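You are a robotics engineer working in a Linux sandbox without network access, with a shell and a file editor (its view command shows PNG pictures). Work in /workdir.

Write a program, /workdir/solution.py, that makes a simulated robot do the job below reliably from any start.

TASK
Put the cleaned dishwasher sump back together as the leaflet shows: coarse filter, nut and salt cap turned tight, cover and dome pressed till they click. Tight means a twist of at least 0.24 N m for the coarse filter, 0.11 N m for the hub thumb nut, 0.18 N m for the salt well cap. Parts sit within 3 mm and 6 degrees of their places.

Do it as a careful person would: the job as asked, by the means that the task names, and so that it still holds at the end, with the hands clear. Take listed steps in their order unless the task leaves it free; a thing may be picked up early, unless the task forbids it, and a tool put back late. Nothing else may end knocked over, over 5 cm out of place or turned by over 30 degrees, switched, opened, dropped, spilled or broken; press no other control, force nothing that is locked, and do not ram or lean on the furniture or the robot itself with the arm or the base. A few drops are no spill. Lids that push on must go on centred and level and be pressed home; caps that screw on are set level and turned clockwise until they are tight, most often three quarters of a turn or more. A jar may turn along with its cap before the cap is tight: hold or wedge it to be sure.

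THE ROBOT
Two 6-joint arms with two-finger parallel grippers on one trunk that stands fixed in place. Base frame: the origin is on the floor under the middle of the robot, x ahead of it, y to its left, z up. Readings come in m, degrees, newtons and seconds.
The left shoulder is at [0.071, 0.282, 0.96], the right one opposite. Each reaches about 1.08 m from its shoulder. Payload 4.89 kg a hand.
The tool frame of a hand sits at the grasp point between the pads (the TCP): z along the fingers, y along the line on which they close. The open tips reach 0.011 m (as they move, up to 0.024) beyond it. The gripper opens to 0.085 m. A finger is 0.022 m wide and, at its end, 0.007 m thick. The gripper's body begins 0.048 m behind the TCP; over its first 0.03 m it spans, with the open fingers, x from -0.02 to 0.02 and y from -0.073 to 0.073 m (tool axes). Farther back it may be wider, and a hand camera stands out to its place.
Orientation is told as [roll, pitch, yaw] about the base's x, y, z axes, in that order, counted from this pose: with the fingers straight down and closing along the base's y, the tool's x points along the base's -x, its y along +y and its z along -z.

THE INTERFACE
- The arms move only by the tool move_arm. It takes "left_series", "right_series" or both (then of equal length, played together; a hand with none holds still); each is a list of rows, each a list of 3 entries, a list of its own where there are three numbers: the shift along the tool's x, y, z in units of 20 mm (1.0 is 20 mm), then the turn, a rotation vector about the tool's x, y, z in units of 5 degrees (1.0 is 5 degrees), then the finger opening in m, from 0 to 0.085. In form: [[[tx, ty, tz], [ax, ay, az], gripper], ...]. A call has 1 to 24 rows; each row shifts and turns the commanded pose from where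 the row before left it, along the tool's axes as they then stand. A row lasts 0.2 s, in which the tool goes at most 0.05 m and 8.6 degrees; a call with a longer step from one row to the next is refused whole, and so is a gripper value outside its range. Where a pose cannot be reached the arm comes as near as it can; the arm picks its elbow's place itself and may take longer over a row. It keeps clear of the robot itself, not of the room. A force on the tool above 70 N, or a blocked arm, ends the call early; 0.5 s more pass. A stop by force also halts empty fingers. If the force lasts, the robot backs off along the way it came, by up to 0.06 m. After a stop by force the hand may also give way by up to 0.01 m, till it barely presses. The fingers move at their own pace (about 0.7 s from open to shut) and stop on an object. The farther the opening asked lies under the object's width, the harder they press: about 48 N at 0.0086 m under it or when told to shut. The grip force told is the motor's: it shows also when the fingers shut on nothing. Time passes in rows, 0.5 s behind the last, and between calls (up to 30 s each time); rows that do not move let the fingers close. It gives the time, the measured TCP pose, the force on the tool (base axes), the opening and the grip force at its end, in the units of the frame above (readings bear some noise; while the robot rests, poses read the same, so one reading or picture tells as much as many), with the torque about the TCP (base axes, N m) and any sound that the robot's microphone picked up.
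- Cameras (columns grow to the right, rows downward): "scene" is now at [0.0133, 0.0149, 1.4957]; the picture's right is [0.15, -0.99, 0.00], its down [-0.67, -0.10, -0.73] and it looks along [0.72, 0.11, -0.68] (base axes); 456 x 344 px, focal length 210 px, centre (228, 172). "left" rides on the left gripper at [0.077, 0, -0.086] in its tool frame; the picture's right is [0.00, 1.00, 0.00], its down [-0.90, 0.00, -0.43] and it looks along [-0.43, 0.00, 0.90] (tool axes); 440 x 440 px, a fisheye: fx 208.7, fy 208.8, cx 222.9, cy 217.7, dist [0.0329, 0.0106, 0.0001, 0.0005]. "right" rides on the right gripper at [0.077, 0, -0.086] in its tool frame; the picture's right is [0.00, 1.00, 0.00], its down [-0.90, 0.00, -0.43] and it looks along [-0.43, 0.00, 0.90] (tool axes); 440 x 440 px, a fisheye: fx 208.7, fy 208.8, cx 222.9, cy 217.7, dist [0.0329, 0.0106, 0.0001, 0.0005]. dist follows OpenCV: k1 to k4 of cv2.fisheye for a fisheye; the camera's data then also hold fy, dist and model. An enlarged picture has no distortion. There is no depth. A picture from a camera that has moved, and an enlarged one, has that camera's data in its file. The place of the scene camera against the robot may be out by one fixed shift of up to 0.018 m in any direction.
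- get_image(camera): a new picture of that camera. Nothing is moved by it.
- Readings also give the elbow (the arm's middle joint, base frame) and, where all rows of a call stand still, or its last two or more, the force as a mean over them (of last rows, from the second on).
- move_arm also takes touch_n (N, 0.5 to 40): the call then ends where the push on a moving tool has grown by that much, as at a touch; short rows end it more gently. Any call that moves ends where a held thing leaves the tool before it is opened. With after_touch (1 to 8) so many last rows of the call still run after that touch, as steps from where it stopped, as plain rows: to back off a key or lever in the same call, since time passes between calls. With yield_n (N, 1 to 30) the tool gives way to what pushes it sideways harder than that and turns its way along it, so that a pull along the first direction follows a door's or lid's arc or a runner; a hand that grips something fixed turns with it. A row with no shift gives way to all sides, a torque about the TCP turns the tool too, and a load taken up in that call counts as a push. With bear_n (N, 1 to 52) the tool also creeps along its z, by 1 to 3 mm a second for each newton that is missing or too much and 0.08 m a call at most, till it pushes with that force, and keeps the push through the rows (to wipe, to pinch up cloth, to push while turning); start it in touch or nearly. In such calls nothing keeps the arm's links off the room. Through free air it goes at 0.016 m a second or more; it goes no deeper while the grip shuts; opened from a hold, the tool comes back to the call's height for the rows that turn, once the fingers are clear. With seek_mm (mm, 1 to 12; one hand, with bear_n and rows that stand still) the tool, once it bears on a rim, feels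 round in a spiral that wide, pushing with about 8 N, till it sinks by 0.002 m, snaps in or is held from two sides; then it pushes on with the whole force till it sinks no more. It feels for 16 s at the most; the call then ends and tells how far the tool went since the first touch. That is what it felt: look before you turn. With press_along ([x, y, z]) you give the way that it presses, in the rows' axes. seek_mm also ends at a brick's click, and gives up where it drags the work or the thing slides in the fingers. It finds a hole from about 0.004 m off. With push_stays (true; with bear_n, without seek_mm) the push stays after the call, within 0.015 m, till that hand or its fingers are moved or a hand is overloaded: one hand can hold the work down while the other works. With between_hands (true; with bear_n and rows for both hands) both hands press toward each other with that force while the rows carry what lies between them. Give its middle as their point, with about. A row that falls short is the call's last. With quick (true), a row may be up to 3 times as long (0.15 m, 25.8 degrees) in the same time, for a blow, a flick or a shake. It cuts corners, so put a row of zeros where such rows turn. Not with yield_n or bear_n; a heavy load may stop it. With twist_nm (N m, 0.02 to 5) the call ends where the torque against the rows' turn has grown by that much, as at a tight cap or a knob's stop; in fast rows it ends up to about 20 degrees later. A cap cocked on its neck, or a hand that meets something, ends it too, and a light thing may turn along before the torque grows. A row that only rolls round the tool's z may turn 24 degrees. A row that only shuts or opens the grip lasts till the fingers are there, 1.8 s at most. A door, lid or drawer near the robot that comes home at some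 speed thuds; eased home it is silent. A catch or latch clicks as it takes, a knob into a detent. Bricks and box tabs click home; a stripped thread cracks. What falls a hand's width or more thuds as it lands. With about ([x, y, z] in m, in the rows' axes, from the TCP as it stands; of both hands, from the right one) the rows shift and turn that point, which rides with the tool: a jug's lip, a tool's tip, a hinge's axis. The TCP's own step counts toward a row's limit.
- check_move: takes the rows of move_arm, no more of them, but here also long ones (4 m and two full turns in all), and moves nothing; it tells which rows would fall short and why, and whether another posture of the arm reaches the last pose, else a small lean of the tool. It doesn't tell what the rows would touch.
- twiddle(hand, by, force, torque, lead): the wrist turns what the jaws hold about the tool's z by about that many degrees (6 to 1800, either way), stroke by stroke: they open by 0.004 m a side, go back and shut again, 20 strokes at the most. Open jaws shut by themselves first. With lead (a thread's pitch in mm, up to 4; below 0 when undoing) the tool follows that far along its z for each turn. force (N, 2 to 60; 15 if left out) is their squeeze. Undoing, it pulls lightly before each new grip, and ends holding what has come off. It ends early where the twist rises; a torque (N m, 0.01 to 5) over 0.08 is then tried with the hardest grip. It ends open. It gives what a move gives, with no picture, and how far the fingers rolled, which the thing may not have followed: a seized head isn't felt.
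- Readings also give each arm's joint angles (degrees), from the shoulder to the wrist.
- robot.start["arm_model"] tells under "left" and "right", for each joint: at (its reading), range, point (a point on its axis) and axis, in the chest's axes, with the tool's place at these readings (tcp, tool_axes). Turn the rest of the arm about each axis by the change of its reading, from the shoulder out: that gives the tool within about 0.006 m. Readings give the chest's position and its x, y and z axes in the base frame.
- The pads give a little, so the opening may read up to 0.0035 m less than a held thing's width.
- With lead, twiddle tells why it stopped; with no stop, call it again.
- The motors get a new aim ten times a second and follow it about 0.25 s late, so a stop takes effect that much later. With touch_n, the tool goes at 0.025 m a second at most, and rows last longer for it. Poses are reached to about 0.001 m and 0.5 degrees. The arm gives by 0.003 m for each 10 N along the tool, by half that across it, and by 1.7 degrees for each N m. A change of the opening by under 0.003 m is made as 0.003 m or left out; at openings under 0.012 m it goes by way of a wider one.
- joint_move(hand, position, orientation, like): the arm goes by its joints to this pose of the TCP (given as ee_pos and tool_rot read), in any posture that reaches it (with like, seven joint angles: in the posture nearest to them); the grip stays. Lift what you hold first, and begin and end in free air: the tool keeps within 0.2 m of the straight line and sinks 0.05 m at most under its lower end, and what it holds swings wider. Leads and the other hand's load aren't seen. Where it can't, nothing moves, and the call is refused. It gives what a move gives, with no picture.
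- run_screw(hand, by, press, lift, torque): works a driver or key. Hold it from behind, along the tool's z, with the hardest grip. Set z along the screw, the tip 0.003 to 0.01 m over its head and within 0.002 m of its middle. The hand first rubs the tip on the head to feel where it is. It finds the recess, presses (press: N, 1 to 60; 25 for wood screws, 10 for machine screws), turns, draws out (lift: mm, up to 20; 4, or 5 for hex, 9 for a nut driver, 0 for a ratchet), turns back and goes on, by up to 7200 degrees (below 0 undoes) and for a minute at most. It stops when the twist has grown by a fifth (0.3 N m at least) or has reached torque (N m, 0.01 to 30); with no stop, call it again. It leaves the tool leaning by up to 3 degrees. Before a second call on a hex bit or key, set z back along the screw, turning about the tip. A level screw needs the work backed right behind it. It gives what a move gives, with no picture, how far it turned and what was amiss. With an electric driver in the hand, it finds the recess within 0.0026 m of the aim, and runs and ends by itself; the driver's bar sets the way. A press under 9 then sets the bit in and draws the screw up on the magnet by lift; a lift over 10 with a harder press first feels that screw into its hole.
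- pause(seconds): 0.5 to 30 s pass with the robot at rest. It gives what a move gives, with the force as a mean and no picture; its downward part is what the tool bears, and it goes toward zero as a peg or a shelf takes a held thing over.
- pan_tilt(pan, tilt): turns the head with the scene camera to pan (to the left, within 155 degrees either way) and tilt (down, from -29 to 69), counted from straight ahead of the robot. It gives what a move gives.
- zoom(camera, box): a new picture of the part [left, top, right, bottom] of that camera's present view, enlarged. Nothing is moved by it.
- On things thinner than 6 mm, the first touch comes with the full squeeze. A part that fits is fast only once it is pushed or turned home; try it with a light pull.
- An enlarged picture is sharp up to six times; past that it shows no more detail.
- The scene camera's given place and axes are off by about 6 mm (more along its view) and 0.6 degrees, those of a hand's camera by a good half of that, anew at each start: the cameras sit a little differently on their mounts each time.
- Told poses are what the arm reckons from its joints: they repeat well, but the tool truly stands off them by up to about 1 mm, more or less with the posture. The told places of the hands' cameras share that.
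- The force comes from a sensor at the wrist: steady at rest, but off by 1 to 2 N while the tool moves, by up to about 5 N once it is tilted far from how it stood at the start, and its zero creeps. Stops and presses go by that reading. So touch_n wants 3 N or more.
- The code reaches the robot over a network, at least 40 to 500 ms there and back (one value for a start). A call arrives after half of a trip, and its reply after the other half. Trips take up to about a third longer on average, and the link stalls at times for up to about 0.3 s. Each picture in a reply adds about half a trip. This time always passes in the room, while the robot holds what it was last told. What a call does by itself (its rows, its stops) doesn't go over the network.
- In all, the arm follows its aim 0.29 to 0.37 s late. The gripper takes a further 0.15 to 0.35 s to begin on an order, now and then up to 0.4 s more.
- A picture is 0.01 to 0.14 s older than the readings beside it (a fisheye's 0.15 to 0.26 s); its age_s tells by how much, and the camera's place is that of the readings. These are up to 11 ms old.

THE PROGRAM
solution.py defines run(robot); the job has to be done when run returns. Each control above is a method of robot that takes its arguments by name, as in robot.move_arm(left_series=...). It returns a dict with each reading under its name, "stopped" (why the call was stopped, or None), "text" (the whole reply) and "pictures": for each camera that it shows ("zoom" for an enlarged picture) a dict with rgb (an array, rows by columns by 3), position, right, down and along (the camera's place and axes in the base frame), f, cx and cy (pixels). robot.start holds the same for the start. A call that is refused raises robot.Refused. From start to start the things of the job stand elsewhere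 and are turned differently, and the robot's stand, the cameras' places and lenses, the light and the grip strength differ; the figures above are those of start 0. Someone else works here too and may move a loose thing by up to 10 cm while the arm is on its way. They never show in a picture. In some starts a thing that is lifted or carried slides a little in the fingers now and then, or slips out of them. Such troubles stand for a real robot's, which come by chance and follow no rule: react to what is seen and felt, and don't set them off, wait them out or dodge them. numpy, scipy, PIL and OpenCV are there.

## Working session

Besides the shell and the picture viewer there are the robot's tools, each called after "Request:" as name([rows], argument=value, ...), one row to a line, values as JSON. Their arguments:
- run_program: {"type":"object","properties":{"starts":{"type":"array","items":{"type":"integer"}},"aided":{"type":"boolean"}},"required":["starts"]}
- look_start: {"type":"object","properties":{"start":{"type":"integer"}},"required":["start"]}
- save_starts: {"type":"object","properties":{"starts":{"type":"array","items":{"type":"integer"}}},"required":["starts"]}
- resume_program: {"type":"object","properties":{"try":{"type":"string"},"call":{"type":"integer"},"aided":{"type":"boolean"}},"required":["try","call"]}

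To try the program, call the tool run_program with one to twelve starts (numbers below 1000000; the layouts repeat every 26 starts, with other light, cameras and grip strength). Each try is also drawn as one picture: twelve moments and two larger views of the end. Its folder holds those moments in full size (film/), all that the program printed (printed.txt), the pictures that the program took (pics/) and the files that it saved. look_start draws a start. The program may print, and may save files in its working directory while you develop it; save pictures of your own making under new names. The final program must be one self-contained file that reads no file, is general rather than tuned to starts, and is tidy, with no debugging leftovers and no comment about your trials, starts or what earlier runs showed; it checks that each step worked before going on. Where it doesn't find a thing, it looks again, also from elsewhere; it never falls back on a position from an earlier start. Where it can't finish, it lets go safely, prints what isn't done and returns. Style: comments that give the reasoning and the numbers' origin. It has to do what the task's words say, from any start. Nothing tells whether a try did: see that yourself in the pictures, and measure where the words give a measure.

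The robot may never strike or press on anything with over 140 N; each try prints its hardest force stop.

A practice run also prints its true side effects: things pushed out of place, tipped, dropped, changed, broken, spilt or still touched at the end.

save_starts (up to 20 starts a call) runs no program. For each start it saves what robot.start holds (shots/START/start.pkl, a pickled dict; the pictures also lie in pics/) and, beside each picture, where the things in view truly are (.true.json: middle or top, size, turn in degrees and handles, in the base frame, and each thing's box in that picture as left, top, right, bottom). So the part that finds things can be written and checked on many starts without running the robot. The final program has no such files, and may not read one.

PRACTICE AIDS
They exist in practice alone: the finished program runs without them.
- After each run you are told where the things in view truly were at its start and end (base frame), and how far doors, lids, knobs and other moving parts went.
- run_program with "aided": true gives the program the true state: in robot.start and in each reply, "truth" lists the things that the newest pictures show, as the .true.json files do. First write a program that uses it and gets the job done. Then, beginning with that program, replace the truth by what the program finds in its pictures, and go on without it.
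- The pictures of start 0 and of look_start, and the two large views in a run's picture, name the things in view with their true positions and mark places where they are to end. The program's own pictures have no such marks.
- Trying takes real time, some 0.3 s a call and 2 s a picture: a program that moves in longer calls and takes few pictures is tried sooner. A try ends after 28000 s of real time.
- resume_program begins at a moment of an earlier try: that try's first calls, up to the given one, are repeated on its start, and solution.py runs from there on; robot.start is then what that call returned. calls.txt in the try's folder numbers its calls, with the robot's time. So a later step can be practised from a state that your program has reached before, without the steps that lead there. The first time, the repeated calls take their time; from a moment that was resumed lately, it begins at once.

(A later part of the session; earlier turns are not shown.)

```bash
cd /workdir; cat src/e_arm.py
```

```text
ROW_SHIFT, ROW_TURN = 0.045, 8.0    # just under what one row may do
ROWS_PER_CALL = 24
GIVE = 0.3 * MM                     # how far the arm gives for each newton along the tool
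TRAVEL_MARGIN = 10 * MM             # the arm lags and cuts corners by about this much at speed
LINK_MARGIN = 12 * MM               # the links feel no touch, and the room is known to some 5 mm
EFFORT = np.array([2.0, 2.0, 1.2, 1.0, 1.0, 1.0])   # time that a degree of each joint costs


class Spheres:
    """An obstacle made of spheres: the other arm."""

    def __init__(self, centres, radii):
        self.centres, self.radii = centres, radii

    def distance(self, points, reach):
        low, high = (self.centres - self.radii[:, None]).min(0), (self.centres + self.radii[:, None]).max(0)
        near = np.max(np.maximum(low - points, points - high), -1) < reach
        result = np.full(near.shape, np.inf)
        result[near] = (np.linalg.norm(points[near][:, None] - self.centres, axis=2) - self.radii).min(1)
        return result


def pose_steps(start, end, step, degrees=ROW_TURN):
    """Poses along the straight way to end, no farther apart than step and degrees."""
    way = offset(start, end)
    count = max(1, math.ceil(max(np.linalg.norm(way[:3]) / step, np.degrees(np.linalg.norm(way[3:])) / degrees)))
    return list(nudged(start, np.outer(np.arange(1, count + 1) / count, way)))


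def joint_steps(start, end, step):
    count = max(1, math.ceil(np.max(np.abs(end - start) * EFFORT) / step))
    return start + np.outer(np.arange(1, count + 1) / count, end - start)


def find_path(start, goal, is_free, rounds=400):
    """Joint waypoints from start to goal: straight, else in an arch, else by two random trees."""
    def open_way(a, b):
        return is_free(joint_steps(a, b, 2.0)).all()

    if open_way(start, goal):
        return [goal]
    for up in (2, 4, 7, 11, 16):
        # Shoulder and wrist turning alike lift the tool without tilting it.
        lift = np.array([0, up, 0, up, 0, 0]) * -np.sign(start[1] + start[2] / 2)
        for way in ([start, start + lift, goal + lift, goal], [start, (start + goal) / 2 + lift, goal]):
            if all(open_way(a, b) for a, b in zip(way, way[1:])):
                return way[1:]
    trees = [[(start, None)], [(goal, None)]]

    def grow(tree, toward):
        nearest = min(tree, key=lambda node: np.linalg.norm((node[0] - toward) * EFFORT))
        steps = joint_steps(nearest[0], toward, 2.0)
        free = int(np.cumprod(is_free(steps)).sum())
        if free:
            tree.append((steps[free - 1], nearest))
        return (tree[-1] if free else nearest), free == len(steps)

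    for i in range(rounds):
        spread = RANDOM.choice([8, 20, 20 + 100 * i / rounds]) / EFFORT
        sample = start + RANDOM.random() * (goal - start) + RANDOM.normal(size=6) * spread
        node, _ = grow(trees[i % 2], np.clip(sample, JOINT_LOW + 1, JOINT_HIGH - 1))
        other, joined = grow(trees[1 - i % 2], node[0])
        if joined:
            halves = [[], []]
            for half, link in zip(halves, (node, other)[::1 - 2 * (i % 2)]):
                while link:
                    half.append(link[0])
                    link = link[1]
            way = halves[0][::-1] + halves[1]
            for _ in range(40):
                # Cut corners between random points of the way.
                a, b = sorted(RANDOM.integers(len(way) - 1, size=2))
                p, q = (way[k] + RANDOM.choice([0, RANDOM.random(), 1]) * (way[k + 1] - way[k]) for k in (a, b))
                if b > a and open_way(p, q):
                    way = way[:a + 1] + [p, q] + way[b + 1:]
            kept = [start]
            while len(way) > 1:
                way = way[next((k for k in range(len(way) - 1, 1, -1) if open_way(way[0], way[k])), 1):]
                kept.append(way[0])
            return kept[1:]
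    return None


class Arm:
    """One arm with its hand and camera: readings, straight moves, and travel round obstacles."""

    def __init__(self, robot, side, scene):
        self.robot, self.side, self.scene = robot, side, scene
        self.linkage = Linkage(side)
        self.sounds = []
        self.held, self.in_hand = None, None    # the part in the fingers, and its pose in the tool frame
        self.read(robot.start)
        self.opening = min(self.gap, 0.085)
        self.lens = robot.start["pictures"][side]
        self.camera_in_tool = inverse(self.pose) @ frame(
            np.stack([self.lens[k] for k in ("right", "down", "along")], 1), self.lens["position"])
        self.mount = np.eye(4)      # how the camera truly sits against its told place
        self.cast = np.zeros(2)     # its colour cast
        self.calibrated = False
        self.parked = False

    def read(self, reply):
        def value(name):
            return np.array(reply[f"{self.side}_{name}"], float)

        turned = Rotation.from_euler("xyz", value("tool_rot"), degrees=True).as_matrix()
        self.pose = frame(turned, value("ee_pos")) @ FINGERS_DOWN
        self.joints = np.delete(value("joint angles"), 2)   # the third of the seven is a dummy
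        self.posture = self.linkage.posture(self.joints)
        self.force, self.torque = value("contact_force"), value("ft_torque")
        self.gap, self.squeeze = float(value("finger_gap")), float(value("finger_force"))
        self.sounds += [line for line in reply["text"].splitlines() if line.startswith("heard")]
        if self.held:
            self.held.pose = self.pose @ self.in_hand

    # ---- moving

    def follow(self, poses, rest=0, **options):
        """Goes through the poses, a row each. Returns why it was stopped, or None."""
        self.parked &= len(poses) == 0
        poses = list(poses) + [None] * rest
        for first in range(0, len(poses), ROWS_PER_CALL):
            rows, last = [], self.pose
            for pose in poses[first:first + ROWS_PER_CALL]:
                step = np.zeros(6) if pose is None else offset(np.eye(4), inverse(last) @ pose)
                parts = math.ceil(max(np.linalg.norm(step[:3]) / 0.049, np.degrees(np.linalg.norm(step[3:])) / 8.5, 1))
                step, last = step / parts, last if pose is None else pose
                rows.append([(step[:3] / 0.02).tolist(), (np.degrees(step[3:]) / 5).tolist(), self.opening])
            reply = self.robot.move_arm(**{f"{self.side}_series": rows}, **options)
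            self.read(reply)
            if reply["stopped"]:
                return reply["stopped"]
        return None

    def rest(self, rows=2, **options):
        return self.follow([], rest=rows, **options)

    def set_opening(self, opening):
        """The fingers need up to 0.75 s to begin and 0.7 s for their whole way."""
        self.opening = float(np.clip(opening, 0, 0.085))
        self.rest(5)

    def move(self, *targets, step=0.02):
        poses = []
        for target in targets:
            poses += pose_steps(poses[-1] if poses else self.pose, target, step, 5.0)
        return self.follow(poses, rest=1)

    def settle(self, target):
        """Takes out what is left after a move. The wrist has half a degree of backlash, which is left alone."""
        for _ in range(3):
            miss = offset(self.pose, target)
            miss[3:] *= np.degrees(np.linalg.norm(miss[3:])) > 0.7
            if np.linalg.norm(miss[:3]) < 0.45 * MM and not miss[3:].any():
                break
            self.move(nudged(self.pose, miss), step=0.008)

    def feel(self, target, newtons=5.0, step=0.005):
        """Goes straight toward the target till it touches something. Returns how far short it stayed."""
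        start = self.pose
        self.follow(pose_steps(start, target, step), touch_n=newtons)
        return float((target[:3, 3] - self.pose[:3, 3]) @ unit(target[:3, 3] - start[:3, 3]))

    def pressing(self, newtons):
        """Options for move_arm that push straight down, however the tool leans."""
        return {"bear_n": newtons, "press_along": (-self.pose[2, :3]).tolist()}

    def unload(self, weight):
        """Backs off till it barely presses; else the hand would spring down when the fingers open."""
        for _ in range(2):
            push = self.force[2] - weight
            if push > 3:
                self.move(raised(self.pose, GIVE * (push - 1.5)))

    def as_obstacle(self):
        centres, radii = self.linkage.spheres(self.joints)
        hand = apply(self.pose, np.array([[0, 0, -0.02], [0.02, 0, -0.09], [0, 0, -0.17]]))
        return Spheres(np.r_[centres, hand], np.r_[radii, 0.08, 0.09, 0.05] + 0.03)

    def clearance(self, joints, hand, things, reach=0.01):
        """The least gap between the things and the hand's spheres or the arm's links, for each set of joints."""
        result = np.full(len(joints), reach)
        links, thickness = self.linkage.spheres(joints)
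        bodies = [(apply(self.linkage.tool(joints), hand[:, :3]), hand[:, 3], things),
                  (links, thickness + LINK_MARGIN,
                   self.scene.room + [self.scene.clutter] + [t for t in things if isinstance(t, Spheres)])]
        for centres, radii, obstacles in bodies:
            low, high = centres.min((0, 1)), centres.max((0, 1))
            for thing in obstacles:
                if isinstance(thing, Thing):
                    away = np.maximum(np.maximum(low - thing.centre(), thing.centre() - high), 0)
                    if np.linalg.norm(away) > thing.shape.radius + radii.max() + reach:
                        continue
                result = np.minimum(result, (thing.distance(centres, radii + reach) - radii).min(1))
        return result

    def travel_room(self, joints):
        """Clearance beyond the margin that travel at speed needs, with whatever the hand holds."""
        hand = hand_spheres(min(self.gap, self.opening), abs(self.gap - self.opening) / 2)
        hand = hand[(hand[:, 3] > MM) | (np.arange(len(hand)) % 3 == 0)]
        if self.held:
            points = apply(self.in_hand, self.held.shape.edges[::4, 0])
            hand = np.r_[hand, np.c_[points, np.zeros(len(points))]]
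        return self.clearance(joints, hand + [0, 0, 0, TRAVEL_MARGIN], self.scene.in_way_of_travel(self))

    def way_out(self, joints):
        """From a tight spot: small joint steps, each the one that gains most room."""
        moves = np.array(list(itertools.product((0, 1, -1), repeat=5)))
        moves = np.c_[unit(moves), np.zeros(len(moves))] * 2 / EFFORT
        way = [joints]
        while len(way) < 40 and self.travel_room(way[-1][None])[0] < 0:
            best = np.argmax(self.travel_room(way[-1] + moves) - 0.05 * MM * np.count_nonzero(moves, 1))
            if best == 0:
                break
            way.append(way[-1] + moves[best])
        return way

    def plan(self, goal, rounds=400):
        """Joint waypoints from here to the goal, or None."""
        first, last = self.way_out(self.joints), self.way_out(goal)
        allowed = min(0, *self.travel_room(np.array([first[-1], last[-1]])))

        def is_free(joints):
            # The tool must not swing up, and no row may ask for a straight wrist.
            steady = (self.linkage.tool(joints)[:, 2, 2] < -0.2) & (np.abs(np.abs(joints[:, 4]) - 90) < 70)
            return steady & (self.travel_room(joints) >= allowed)

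        way = find_path(first[-1], last[-1], is_free, rounds) if allowed > -TRAVEL_MARGIN / 2 else None
        return way and first[1:] + way + last[-2::-1]

    def travel(self, target, make_way=True):
        """Goes to a pose in free air along a planned way."""
        if make_way:
            self.scene.make_way_for(self)
        goal, reachable = self.linkage.solve(target, self.posture)
        way = self.plan(goal) if reachable else None
        if way is None:
            raise Trouble(f"no free way for the {self.side} arm")
        poses = [self.pose]
        for a, b in zip([self.joints] + way, way):
            fine = self.linkage.tool(joint_steps(a, b, 0.4))
            for pose, ahead in zip(fine, fine[1:]):
                turned = np.degrees(np.arccos(np.clip((np.sum(poses[-1][:3, :3] * ahead[:3, :3]) - 1) / 2, -1, 1)))
                if np.linalg.norm(ahead[:3, 3] - poses[-1][:3, 3]) > ROW_SHIFT or turned > ROW_TURN:
                    poses.append(pose)
            poses += [fine[-1]] * (1 + (len(fine) > 10))    # a still row keeps the corner from being cut
        # The arm needs a second to come to rest, and a picture is up to 0.26 s older than its told place.
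        stopped = self.follow(poses[1:], rest=3)
        miss = offset(self.pose, target)
        if stopped or np.linalg.norm(miss[:3]) > 8 * MM or np.degrees(np.linalg.norm(miss[3:])) > 4:
            raise Trouble(f"the {self.side} arm did not get through ({stopped or 'fell short'})")

    # ---- looking

    def zoom(self, point, half, rest=0):
        """An enlarged picture that reaches `half` metres to each side of the point."""
        self.rest(rest)
        lens = self.lens
        local = apply(inverse(self.pose @ self.camera_in_tool @ self.mount), point[None])[0]
        # The window in the plain picture; enlarging more than six times shows no more detail.
        reach = max(math.atan2(half, np.linalg.norm(local)), math.radians(10))
        low, high = (np.tan(np.clip(np.arctan2(local[:2], local[2]) + side * reach, -0.95, 0.95)) for side in (-1, 1))
        corners = np.array([[low, [low[0], high[1]]], [[high[0], low[1]], high]])
        # Its corners in the fisheye picture.
        angle = np.arctan(np.linalg.norm(corners, axis=2, keepdims=True))
        bent = angle * (1 + sum(k * angle ** (2 * i + 2) for i, k in enumerate(lens["dist"])))
        uv = np.clip([lens["cx"], lens["cy"]] + lens["f"] * bent * unit(corners), 0, lens["rgb"].shape[1::-1])
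        box = uv[0, :, 0].max(), uv[:, 0, 1].max(), uv[1, :, 0].min(), uv[:, 1, 1].min()
        return View(self.robot.zoom(camera=self.side, box=[round(v) for v in box])["pictures"]["zoom"], self)

    def stations(self, point, half, distance, slant, unlike=(), ignore=()):
        """Tool poses from which the camera has a free view of the point, the handiest first, with their costs.

        They favour that distance and slant from straight above, and differ from the views in `unlike`.
        """
        azimuth, lean, factor, roll = (a.ravel() for a in np.meshgrid(
            np.arange(0, 360, 30) + RANDOM.uniform(0, 30), (4, 14, 24, 34, 44, 54), (1, 1.2, 1.5, 1.9),
            np.arange(0, 360, 20) + RANDOM.uniform(0, 20)))
        # The fingertips show from 6 degrees under the picture's middle, so the point is kept above it.
        above = np.clip(np.degrees(np.arctan2(half, distance * factor)) - 3, 4, 24)
        cameras = shift(*point) @ turn("z", azimuth) @ turn("y", lean) @ shift(z=distance * factor) \
            @ FINGERS_DOWN @ turn("z", roll) @ turn("x", -above)
        tools = cameras @ inverse(self.camera_in_tool)
        joints, ok = self.linkage.solve(tools, self.posture)
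        cost = np.max(np.abs(joints - self.joints) * EFFORT, 1) / 90 + ((lean - slant) / 15) ** 2 + 2 * (factor - 1)
        for view in unlike:
            apart = angle_between(cameras[:, :3, 3] - point, view.camera[:3, 3] - point)
            cost += 5 * np.exp(-(apart / 28) ** 2)
            if not self.calibrated:
                # Only different rolls tell a shifted camera from a shifted pan.
                cost += 4 * np.exp(-(angle_between(cameras[:, :3, 0], view.camera[:3, 0]) / 45) ** 2)
        order = np.flatnonzero(ok & (tools[:, 2, 2] < -0.55))
        order = order[np.argsort(cost[order])]
        probes = point + np.r_[[[0, 0, 0]], ring_of_points(min(0.4 * half / MM, 25), 0, 4)]
        blockers = [thing for thing in self.scene.solid_things() if thing not in ignore]
        for batch in np.array_split(order, len(order) // 40 + 1):
            for i in batch[self.travel_room(joints[batch]) >= 0] if len(batch) else ():
                eye = cameras[i, :3, 3]
                ray = point + np.outer(np.linspace(0, 1, 8), eye - point)
                if not hidden(probes, eye, blockers).any() \
                        and self.scene.other(self).as_obstacle().distance(ray, 0.05).min() > 0:
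                    yield tools[i], cost[i]

    def look(self, point, half, distance, slant, unlike=(), ignore=()):
        self.scene.make_way_for(self)
        for tool, _ in itertools.islice(self.stations(point, half, distance, slant, unlike, ignore), 3):
            try:
                self.travel(tool)
            except Trouble:
                continue
            return self.zoom(point, half)
        raise Trouble(f"the {self.side} camera gets no free view")
```

```bash
cd /workdir; cat src/f_scene.py
```

```text
# --------------------------------------------------------------------- scene

FOUND = 0.5     # fit quality from which a thing counts as seen; wrong matches stay well under it
LOOSE = uncertainty(4, 4, 12, 12)
LEVEL = uncertainty(4, 0.3, 0.2, 8)


class Scene:
    """What is known of the room, the pan and the parts, and the looking that keeps it up to date."""

    def __init__(self, robot):
        self.board, self.holder, self.screen = make_board(), make_holder(), make_screen()
        self.pan, self.parts = make_pan(), make_parts()
        self.room = []
        self.arms = [Arm(robot, side, self) for side in ("right", "left")]
        # Travel stays over the tallest loose part (70 mm), wherever one may have been put meanwhile.
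        self.clutter = Thing("clutter", Shape().box(-1000, 1000, -2000, 2000, -700, 72), shift(1.5, 0, BOARD_TOP))
        self.trunk = Thing("trunk", Shape().box(-300, 200, -520, 520, 0, 1060).box(-300, 150, -160, 160, 0, 1650),
                           np.eye(4))

    def other(self, arm):
        return self.arms[arm is self.arms[0]]

    def solid_things(self, without=None):
        return [thing for thing in (self.pan, self.holder, *self.parts) if thing.pose is not None and thing is not without]

    def in_way_of_hand(self, without=None):
        return self.room + [self.trunk] + [self.board] * (self.board.pose is not None) + self.solid_things(without)

    def in_way_of_travel(self, arm):
        return self.in_way_of_hand(arm.held) + [self.clutter, self.other(arm).as_obstacle()]

    def make_way_for(self, arm):
        if self.other(arm).calibrated:
            self.park(self.other(arm))

    def park(self, arm):
        """Takes an arm out to its own side, where it hides nothing and touches nothing."""
        if arm.parked:
            return
        sign = arm.linkage.sign
        spots = [shift(x, sign * y, z) @ turn("z", yaw) @ turn("y", lean) @ FINGERS_DOWN
                 for y in (0.62, 0.52, 0.42) for lean in (0, 25, -25) for z in (1.02, 1.1, 0.95)
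                 for x in (0.6, 0.7, 0.8, 0.9, 0.5) for yaw in (0,)]
        joints, ok = arm.linkage.solve(np.array(spots), arm.posture)
        for i in np.flatnonzero(ok & (arm.travel_room(joints) > 5 * MM))[:3]:
            with suppress(Trouble):
                arm.travel(spots[i], make_way=False)
                break
        arm.parked = True

    def over_pan(self, point):
        return bool(np.all(np.abs(apply(inverse(self.pan.pose), point[None])[0, :2]) < -self.pan.shape.low[:2]))

    def support(self, points):
        """Height of whatever lies under the points: table, board, or the pan and what sits in it."""
        own = apply(inverse(self.board.pose), points)
        on_board = np.all((own[:, :2] > self.board.shape.low[:2]) & (own[:, :2] < self.board.shape.high[:2]), 1)
        top = self.board.pose[2, 3]
        height = np.where(on_board, top, top + self.board.shape.low[2])
        levels = top + np.arange(1, 135, 2) * MM
        near = np.flatnonzero(np.linalg.norm(points[:, :2] - self.pan.pose[:2, 3], axis=1) < 0.19)
        column = np.stack(np.broadcast_arrays(points[near, :1], points[near, 1:2], levels), -1)
        for thing in [self.pan] + [part for part in self.parts if part.seated]:
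            inside = thing.distance(column, 0.0) < 0
            height[near] = np.maximum(height[near], (inside * (levels + MM)).max(1, initial=0))
        return height

    def resting(self, part, spots, attitudes):
        """The part in each attitude, with its middle over each spot and its lowest edge on the support."""
        centred = attitudes @ shift(*-part.shape.middle)
        outline = np.r_[part.shape.edges[:, 0], [[0, 0, 0]]]
        centred = raised(centred, -apply(centred, outline)[..., 2].min(1))
        return combine(shift(spots[:, 0], spots[:, 1], self.support(spots)), centred)

    def attitudes(self, part, step, odd=False):
        """The ways a part may lie, in turns that move its ends by about step. Odd ones are rarer."""
        yaws = turn("z", np.linspace(0, 360, max(8, round(5 * part.shape.radius / step)), endpoint=False))
        if not part.round:
            flat = yaws[:len(yaws) // len(part.spins) + 1]
            return combine(flat, turn("y", np.array([-6, 6]))) if odd else flat
        tall = bool(part.shape.high[2] > 50 * MM)
        ways = [np.eye(4)[None]] * (not odd) + [combine(yaws, turn("y", part.lying))] * (tall != odd)
        if odd:
            ways += [combine(yaws[::2], turn("y", 27))] + [turn("y", np.array([180]))] * (not part.reversible)
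        return np.concatenate(ways)

    # ---- board, pan and cameras

    def set_board(self, pose):
        self.board.pose = pose
        self.room = make_room(pose) + [self.screen] * (self.screen.pose is not None)
        self.clutter.pose = pose @ shift(0.7)

    def set_pan(self, pose):
        for part in self.parts:
            if part.seated:
                part.pose = pose @ inverse(self.pan.pose) @ part.pose
        self.pan.pose = pose

    def find_pan(self):
        """From high up with the right hand, whose elbow has nothing in its way. Returns the pictures."""
        arm = self.arms[0]
        for x, y, z, yaw in ((0.64, -0.1, 1.14, 0), (0.7, -0.22, 1.1, 25), (0.55, -0.15, 1.2, -20)):
            arm.travel(shift(x, y, z) @ turn("z", yaw) @ FINGERS_DOWN)
            views = [arm.zoom(np.array([0.82, side, TABLE_TOP]), 0.36) for side in (-0.2, 0.22)]
            seen = self.search_pan(shift(0.85, 0.03, BOARD_TOP), views, 0.2, 0.35)
            if seen.quality > 0.6 * FOUND:
                self.pan.pose = shift(*seen.pose[:2, 3], BOARD_TOP) @ turn("z", heading(seen.pose))
                self.set_board(shift(*self.pan.pose[:3, 3]))    # will do till the board has been measured
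                return views
        raise Trouble("the pan is not to be seen")

    def find_board(self, views):
        """The pan stands near the board's middle, and the robot faces the board's long side."""
        for view in views:
            view.forget()
        poses = combine(self.board.pose, grid(0.09, 0.15, 0.01), turn("z", np.arange(-12, 13, 1.5)))
        guesses = search(self.board, poses, views, 0.01, keep=5, lean=0, lift=0)
        seen = best_fit(self.board, guesses, views, uncertainty(10, 0.1, 0.01, 2), widths=(5, 4, 3, 2, 1.5, 1.5),
                        others=[self.pan])
        if seen.quality < 0.6 * FOUND:
            raise Trouble("the board is not to be seen")
        self.set_board(shift(*seen.pose[:2, 3], self.pan.pose[2, 3]) @ turn("z", heading(seen.pose)))

    def find_screen(self):
        """The left elbow may start within millimetres of the screen, so the right hand measures it first."""
        arm, views = self.arms[0], []
        self.screen.pose = self.board.pose @ SCREEN_NEAR
        self.set_board(self.board.pose)
        corner = apply(self.screen.pose, np.array([[0.05, 0, 0.05]]))[0]
        # From over the left arm, and rolled so that the fingers are not in the way.
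        for x, z in ((0.33, 1.48), (0.53, 1.46), (0.68, 1.36)):
            with suppress(Trouble):
                arm.travel(shift(x, 0, z) @ turn("z", 95) @ turn("y", -66) @ turn("z", 65) @ FINGERS_DOWN)
                views.append(arm.zoom(corner, 0.18))
        guesses = search(self.screen, combine(grid(0.05, 0.06, 0.006), self.screen.pose), views, 0.006, lean=0, lift=0)
        guesses = [frame(self.screen.pose[:3, :3], guess[:3, 3]) for guess in guesses]
        seen = best_fit(self.screen, guesses, views, uncertainty(10, 0.1, 0.05, 0.05), widths=(4, 3, 2, 2, 1.5, 1.5, 1, 1))
        # One view alone does not tell how far off it is.
        if len(views) < 2 or seen.quality < FOUND:
            raise Trouble("the screen beside the left arm is not to be seen")
        self.screen.pose = seen.pose

    def search_pan(self, around, views, half_x, half_y):
        poses = combine(shift(*around[:3, 3]), grid(half_x, half_y, 0.016), turn("z", np.arange(0, 360, 6)))
        # The pan's outline is nearly the same when turned half round, so both ways are tried in detail.
        found = search(self.pan, poses, views, 0.014, keep=3, lean=0.2, lift=0.4)
        found += search(self.pan, combine(found[0], turn("z", 180), grid(0.01, 0.01, 0.005)), views, 0.008,
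                        keep=1, lean=0.2, lift=0.4) if found else []
        return best_fit(self.pan, found, views, uncertainty(10, 6, 1, 3), others=[p for p in self.parts if p.seated])

    def calibrate(self, arm, count):
        """Finds how the camera sits on its hand, from pictures of the pan taken at different rolls and slants.

        The told place is off by up to a centimetre in the picture; the parts have 1 to 2 mm of play.
        """
        views, sightings, start = [], [], self.pan.pose
        for i in range(2 * count):
            distance, slant = ((0.3, 12), (0.2, 32), (0.3, 35))[i % 3]
            point = apply(self.pan.pose, np.array([[0.07 * (-1) ** i, -0.02, 0.06]]))[0]
            views.append(arm.look(point, 0.4 * distance, distance, slant, unlike=views, ignore=[self.pan]))
            guesses = search(self.pan, combine(self.pan.pose, grid(0.02, 0.02, 0.004)), views[-1:], 0.006,
                             keep=1, lean=0.4)
            seen = best_fit(self.pan, guesses, views[-1:], uncertainty(5, 5, 1, 1))
            if seen.quality > FOUND:
                seen = fit(self.pan, seen.pose, views[-1:], uncertainty(10, 10, 2, 2), widths=(0.6, 0.5, 0.4, 0.4))
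                sightings.append((views[-1], inverse(views[-1].camera) @ seen.pose, seen.information))
                self.adjust(arm, sightings, start)
            if len(sightings) == count:
                break
        if len(sightings) < 2:
            raise Trouble(f"the {arm.side} camera does not make out the pan")
        chroma = []
        for view, _, _ in sightings:
            row, column, ok = view.lookup(view.project(apply(self.pan.pose, self.pan.core)))
            chroma += list((view.image[row, column][:, [0, 2]] - view.image[row, column][:, 1:2])[ok])
        # The pan's deck is a slightly blue grey.
        arm.cast, arm.calibrated = np.median(chroma, 0) - [-0.01, 0.02], True
        return views

    def adjust(self, arm, sightings, start):
        """Least squares for the pan's pose and the camera's mount, from the pan as each picture showed it."""
        trusted = self.other(arm).calibrated
        for _ in range(3):
            # The mount is off by some 4 mm and 0.4 degrees; the pan stands level.
            normal, pull = np.zeros((12, 12)), np.zeros(12)
            normal[:6, :6] = uncertainty(0.5, 0.5, 0.01, 0.1) if trusted else uncertainty(30, 5, 0.01, 10)
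            normal[6:, 6:] = uncertainty(5, 5, 0.5, 0.5)
            pull[:6] = normal[:6, :6] @ offset(self.pan.pose, start)
            pull[6:] = normal[6:, 6:] @ offset(arm.mount, np.eye(4))
            for view, relative, information in sightings:
                seen = view.camera @ relative
                slopes = np.c_[np.eye(6), -np.stack([offset(seen, view.told @ nudged(arm.mount, 1e-5 * axis) @ relative)
                                                     for axis in np.eye(6)], 1) / 1e-5]
                # The told tool poses are themselves off by some 0.3 mm, differently in each posture.
                weight = np.linalg.inv(np.linalg.inv(information + np.eye(6))
                                       + np.linalg.inv(uncertainty(0.3, 0.3, 0.05, 0.05)))
                normal += slopes.T @ weight @ slopes
                pull += slopes.T @ weight @ offset(self.pan.pose, seen)
            step = np.linalg.solve(normal, pull)
            self.pan.pose, arm.mount = nudged(self.pan.pose, step[:6]), nudged(arm.mount, step[6:])

    def refresh_pan(self, view, sure):
        """Corrects the pan's place by a few millimetres, if its edges fit the picture with that quality."""
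        edges, others = Thing("", self.pan.shape), self.solid_things(self.pan)
        guesses = combine(self.pan.pose, grid(0.003, 0.003, 0.003)[::2])
        seen = best_fit(edges, guesses, [view], uncertainty(2, 0.05, 0.01, 0.7), around=self.pan.pose, others=others)
        if seen.quality > sure:
            self.set_pan(shift(*seen.pose[:2, 3], self.pan.pose[2, 3]) @ turn("z", heading(seen.pose)))
        return seen.quality > sure

    def locate_pan(self, arm):
        """Makes sure of the pan's place from farther off; it may have been moved by 10 cm."""
        views = []
        for attempt in range(4):
            half, distance = (0.26, 0.4) if attempt else (0.16, 0.3)
            views.append(arm.look(self.pan.centre(), half, distance, 20, unlike=views, ignore=self.solid_things()))
            if attempt:
                seen = self.search_pan(self.pan.pose, views[-1:], 0.13, 0.13)
                if seen.quality > 0.8 * FOUND:
                    self.set_pan(shift(*seen.pose[:2, 3], self.pan.pose[2, 3]) @ turn("z", heading(seen.pose)))
            if self.refresh_pan(views[-1], 0.85 * FOUND):
                return
        raise Trouble("the pan is not to be seen")

    # ---- parts

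    def look(self, point, half, distance, slant, unlike=(), ignore=(), arm=None):
        """A view by the given arm, or by the one that is handier."""
        def cost(candidate):
            best = next(candidate.stations(point, half, distance, slant, unlike, ignore), (None, np.inf))[1]
            return best + 1.5 * candidate.parked + 3 * np.linalg.norm(point - candidate.linkage.shoulder)

        arms = [arm] if arm else sorted((a for a in self.arms if a.calibrated), key=cost)
        for candidate in arms:
            try:
                return candidate.look(point, half, distance, slant, unlike, ignore)
            except Trouble:
                if candidate is arms[-1]:
                    raise

    def survey(self, slant=8):
        """Six overlapping pictures that cover the board and a hand's width of the table round it."""
        tiles = [(-0.1, 0.29), (0.11, 0.29), (-0.13, 0), (0.13, 0), (0.11, -0.29), (-0.1, -0.29)]
        views = []
        for point in apply(self.board.pose, np.c_[tiles, np.full(6, 0.02)]):
            try:
                views.append(self.look(point, 0.17, 0.34, slant, ignore=self.solid_things()))
            except Trouble:
                continue
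        return views

    def candidates(self, part, views, around, half_x, half_y, step, odd=False, on_pan=False):
        """Fits of the part at the likeliest places in that rectangle, clear of what is known to be elsewhere."""
        spots = combine(around, grid(half_x, half_y, step))[:, :3, 3]
        spots = spots[apply(inverse(self.board.pose), spots)[:, 0] > self.room[0].shape.low[0]]    # on the table
        others = self.solid_things(part)
        probes = np.c_[spots[:, :2], self.support(spots) + 4 * MM]
        if not on_pan:
            probes[:, 2] = self.board.pose[2, 3] + 4 * MM
        for thing in others:
            free = thing.distance(probes, 0.01) > (8 * MM if thing in self.parts and not thing.seated else MM)
            spots, probes = spots[free], probes[free]
        if len(spots) == 0:
            return []
        poses = self.resting(part, spots, self.attitudes(part, step, odd))
        freedom = 1.0 if odd else 0.3
        guesses = search(part, poses, views, step, 3 if part.colour in HUES else 6, freedom, freedom, others)
        fits = [self.settled(part, fit(part, pose, views, LOOSE, others=others), views) for pose in guesses]
        return [f for f in fits if overlap(part, f.pose[None], others)[0] < 4 * MM]

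    def settled(self, part, free, views):
        """A part that seems to stand nearly level on the board or table does so exactly."""
        pose = free.pose
        if part.reversible and tilt(pose) > 90:
            pose = pose @ shift(z=part.shape.high[2]) @ turn("x", 180)
        floor = self.support(pose[None, :3, 3])[0]
        if tilt(pose) < (12 if part.round else 3) and abs(pose[2, 3] - floor) < 6 * MM:
            level = shift(*part.centre(pose)[:2], floor) @ turn("z", heading(pose)) @ shift(*-part.shape.middle[:2])
            flat = fit(part, level, views, LEVEL, others=self.solid_things(part))
            if flat.quality > free.quality - 0.04:
                return flat
        return Fit(pose, free.quality, free.information)

    def find_parts(self):
        """First sight of all parts. The surest go first, so that look-alikes are left their own places."""
        views = self.survey()
        board = fit(self.board, shift(*self.board.pose[:2, 3], self.pan.pose[2, 3]) @ turn("z", heading(self.board.pose)),
                    views, uncertainty(10, 0.1, 0.01, 2), widths=(5, 4, 3, 2, 1.5, 1, 1), others=[self.pan])
        self.set_board(board.pose)
        for odd in (False, True):
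            for part in sorted(self.parts, key=lambda p: (p.colour not in HUES, -p.shape.radius)):
                if part.pose is None:
                    found = self.candidates(part, views, self.board.pose, 0.23, 0.47, self.step_for(part), odd)
                    best = max(found, key=lambda f: f.quality, default=None)
                    if best and best.quality > FOUND:
                        part.pose = best.pose
        guesses = search(self.holder, combine(self.board.pose, grid(0.19, 0.38, 0.004)), views, 0.004, lean=0, lift=0,
                         others=self.solid_things())
        holder = best_fit(self.holder, guesses, views, LEVEL, others=self.solid_things())
        self.holder.pose = holder.pose if holder.quality > 0.8 * FOUND else None

    @staticmethod
    def step_for(part):
        """A search grid of a fifth of the part's size loses none of them."""
        return float(np.clip(part.shape.radius / 5, 4 * MM, 9 * MM))

    def inspect(self, part):
        """Two close pictures from different sides. Says whether the part is where it was thought to be."""
        centre, views = part.centre(), []
        ignore = [part] + ([self.pan] + [p for p in self.parts if p.seated]) * self.over_pan(centre)
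        for _ in range(2):
            views.append(self.look(centre, part.shape.radius + 0.02, max(0.2, 2.4 * part.shape.radius), 24, views, ignore,
                                   arm=views[0].arm if views else None))
        others = self.solid_things(part)
        guesses = search(part, combine(grid(0.006, 0.006, 0.003), part.pose), views, 4 * MM, keep=1)
        found = [self.settled(part, fit(part, pose, views, LOOSE, others=others), views) for pose in guesses + [part.pose]]
        for odd in (False, True):
            if max(f.quality for f in found) < 0.75:
                found += self.candidates(part, views, shift(*centre), 0.02, 0.02, 4 * MM, odd, on_pan=True)
        # Much of a seated part is hidden, so that a wrong fit can come close to the true one.
        seat = part.centre(self.pan.pose @ part.seat)
        found = [f for f in found if np.linalg.norm((part.centre(f.pose) - seat)[:2]) > 6 * MM
                 or part.centre(f.pose)[2] > seat[2] - 3 * MM]
        best = max(found, key=lambda f: f.quality + 0.08 * (np.linalg.norm(part.centre(f.pose) - centre) < 3 * MM),
                   default=Fit(None, 0.0, None))
        if best.quality > 0.9 * FOUND:
            part.pose = best.pose
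        return best.quality > 0.9 * FOUND

    def locate(self, part):
        """Makes sure of a part's pose: where it was last seen, then round there, then everywhere."""
        last = None if part.pose is None else part.centre()
        if last is not None and self.inspect(part):
            return
        for attempt in range(0 if last is not None else 1, 4):
            part.pose = None
            if attempt == 0:
                views = []
                for _ in range(2):
                    views.append(self.look(last, 0.16, 0.32, 15, unlike=views, ignore=self.solid_things()))
                area = (shift(*last), 0.13, 0.13)
            else:
                views, area = self.survey(slant=(8, 25, 35)[attempt - 1]), (self.board.pose, 0.3, 0.55)
            self.drop_missing(views)
            for odd in (False, True):
                found = self.candidates(part, views, *area, self.step_for(part), odd, on_pan=True)
                for guess in sorted(found, key=lambda f: -f.quality)[:2]:
                    if guess.quality > 0.8 * FOUND:
                        part.pose = guess.pose
                        if self.inspect(part):
                            return
                        part.pose = None
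        raise Trouble(f"the {part.name} is not to be found")

    def drop_missing(self, views):
        """Forgets loose parts that the pictures ought to show and don't, so that their places are searched too."""
        for part in self.parts:
            if part.pose is not None and not part.seated:
                showing = [v for v in views if v.lookup(v.project(apply(part.pose, part.core)))[2].all()
                           and not hidden(part.centre()[None], v.camera[:3, 3], self.solid_things(part))[0]]
                if showing and fit(part, part.pose, showing, LOOSE, others=self.solid_things(part)).quality < 0.6 * FOUND:
                    part.pose = None
```

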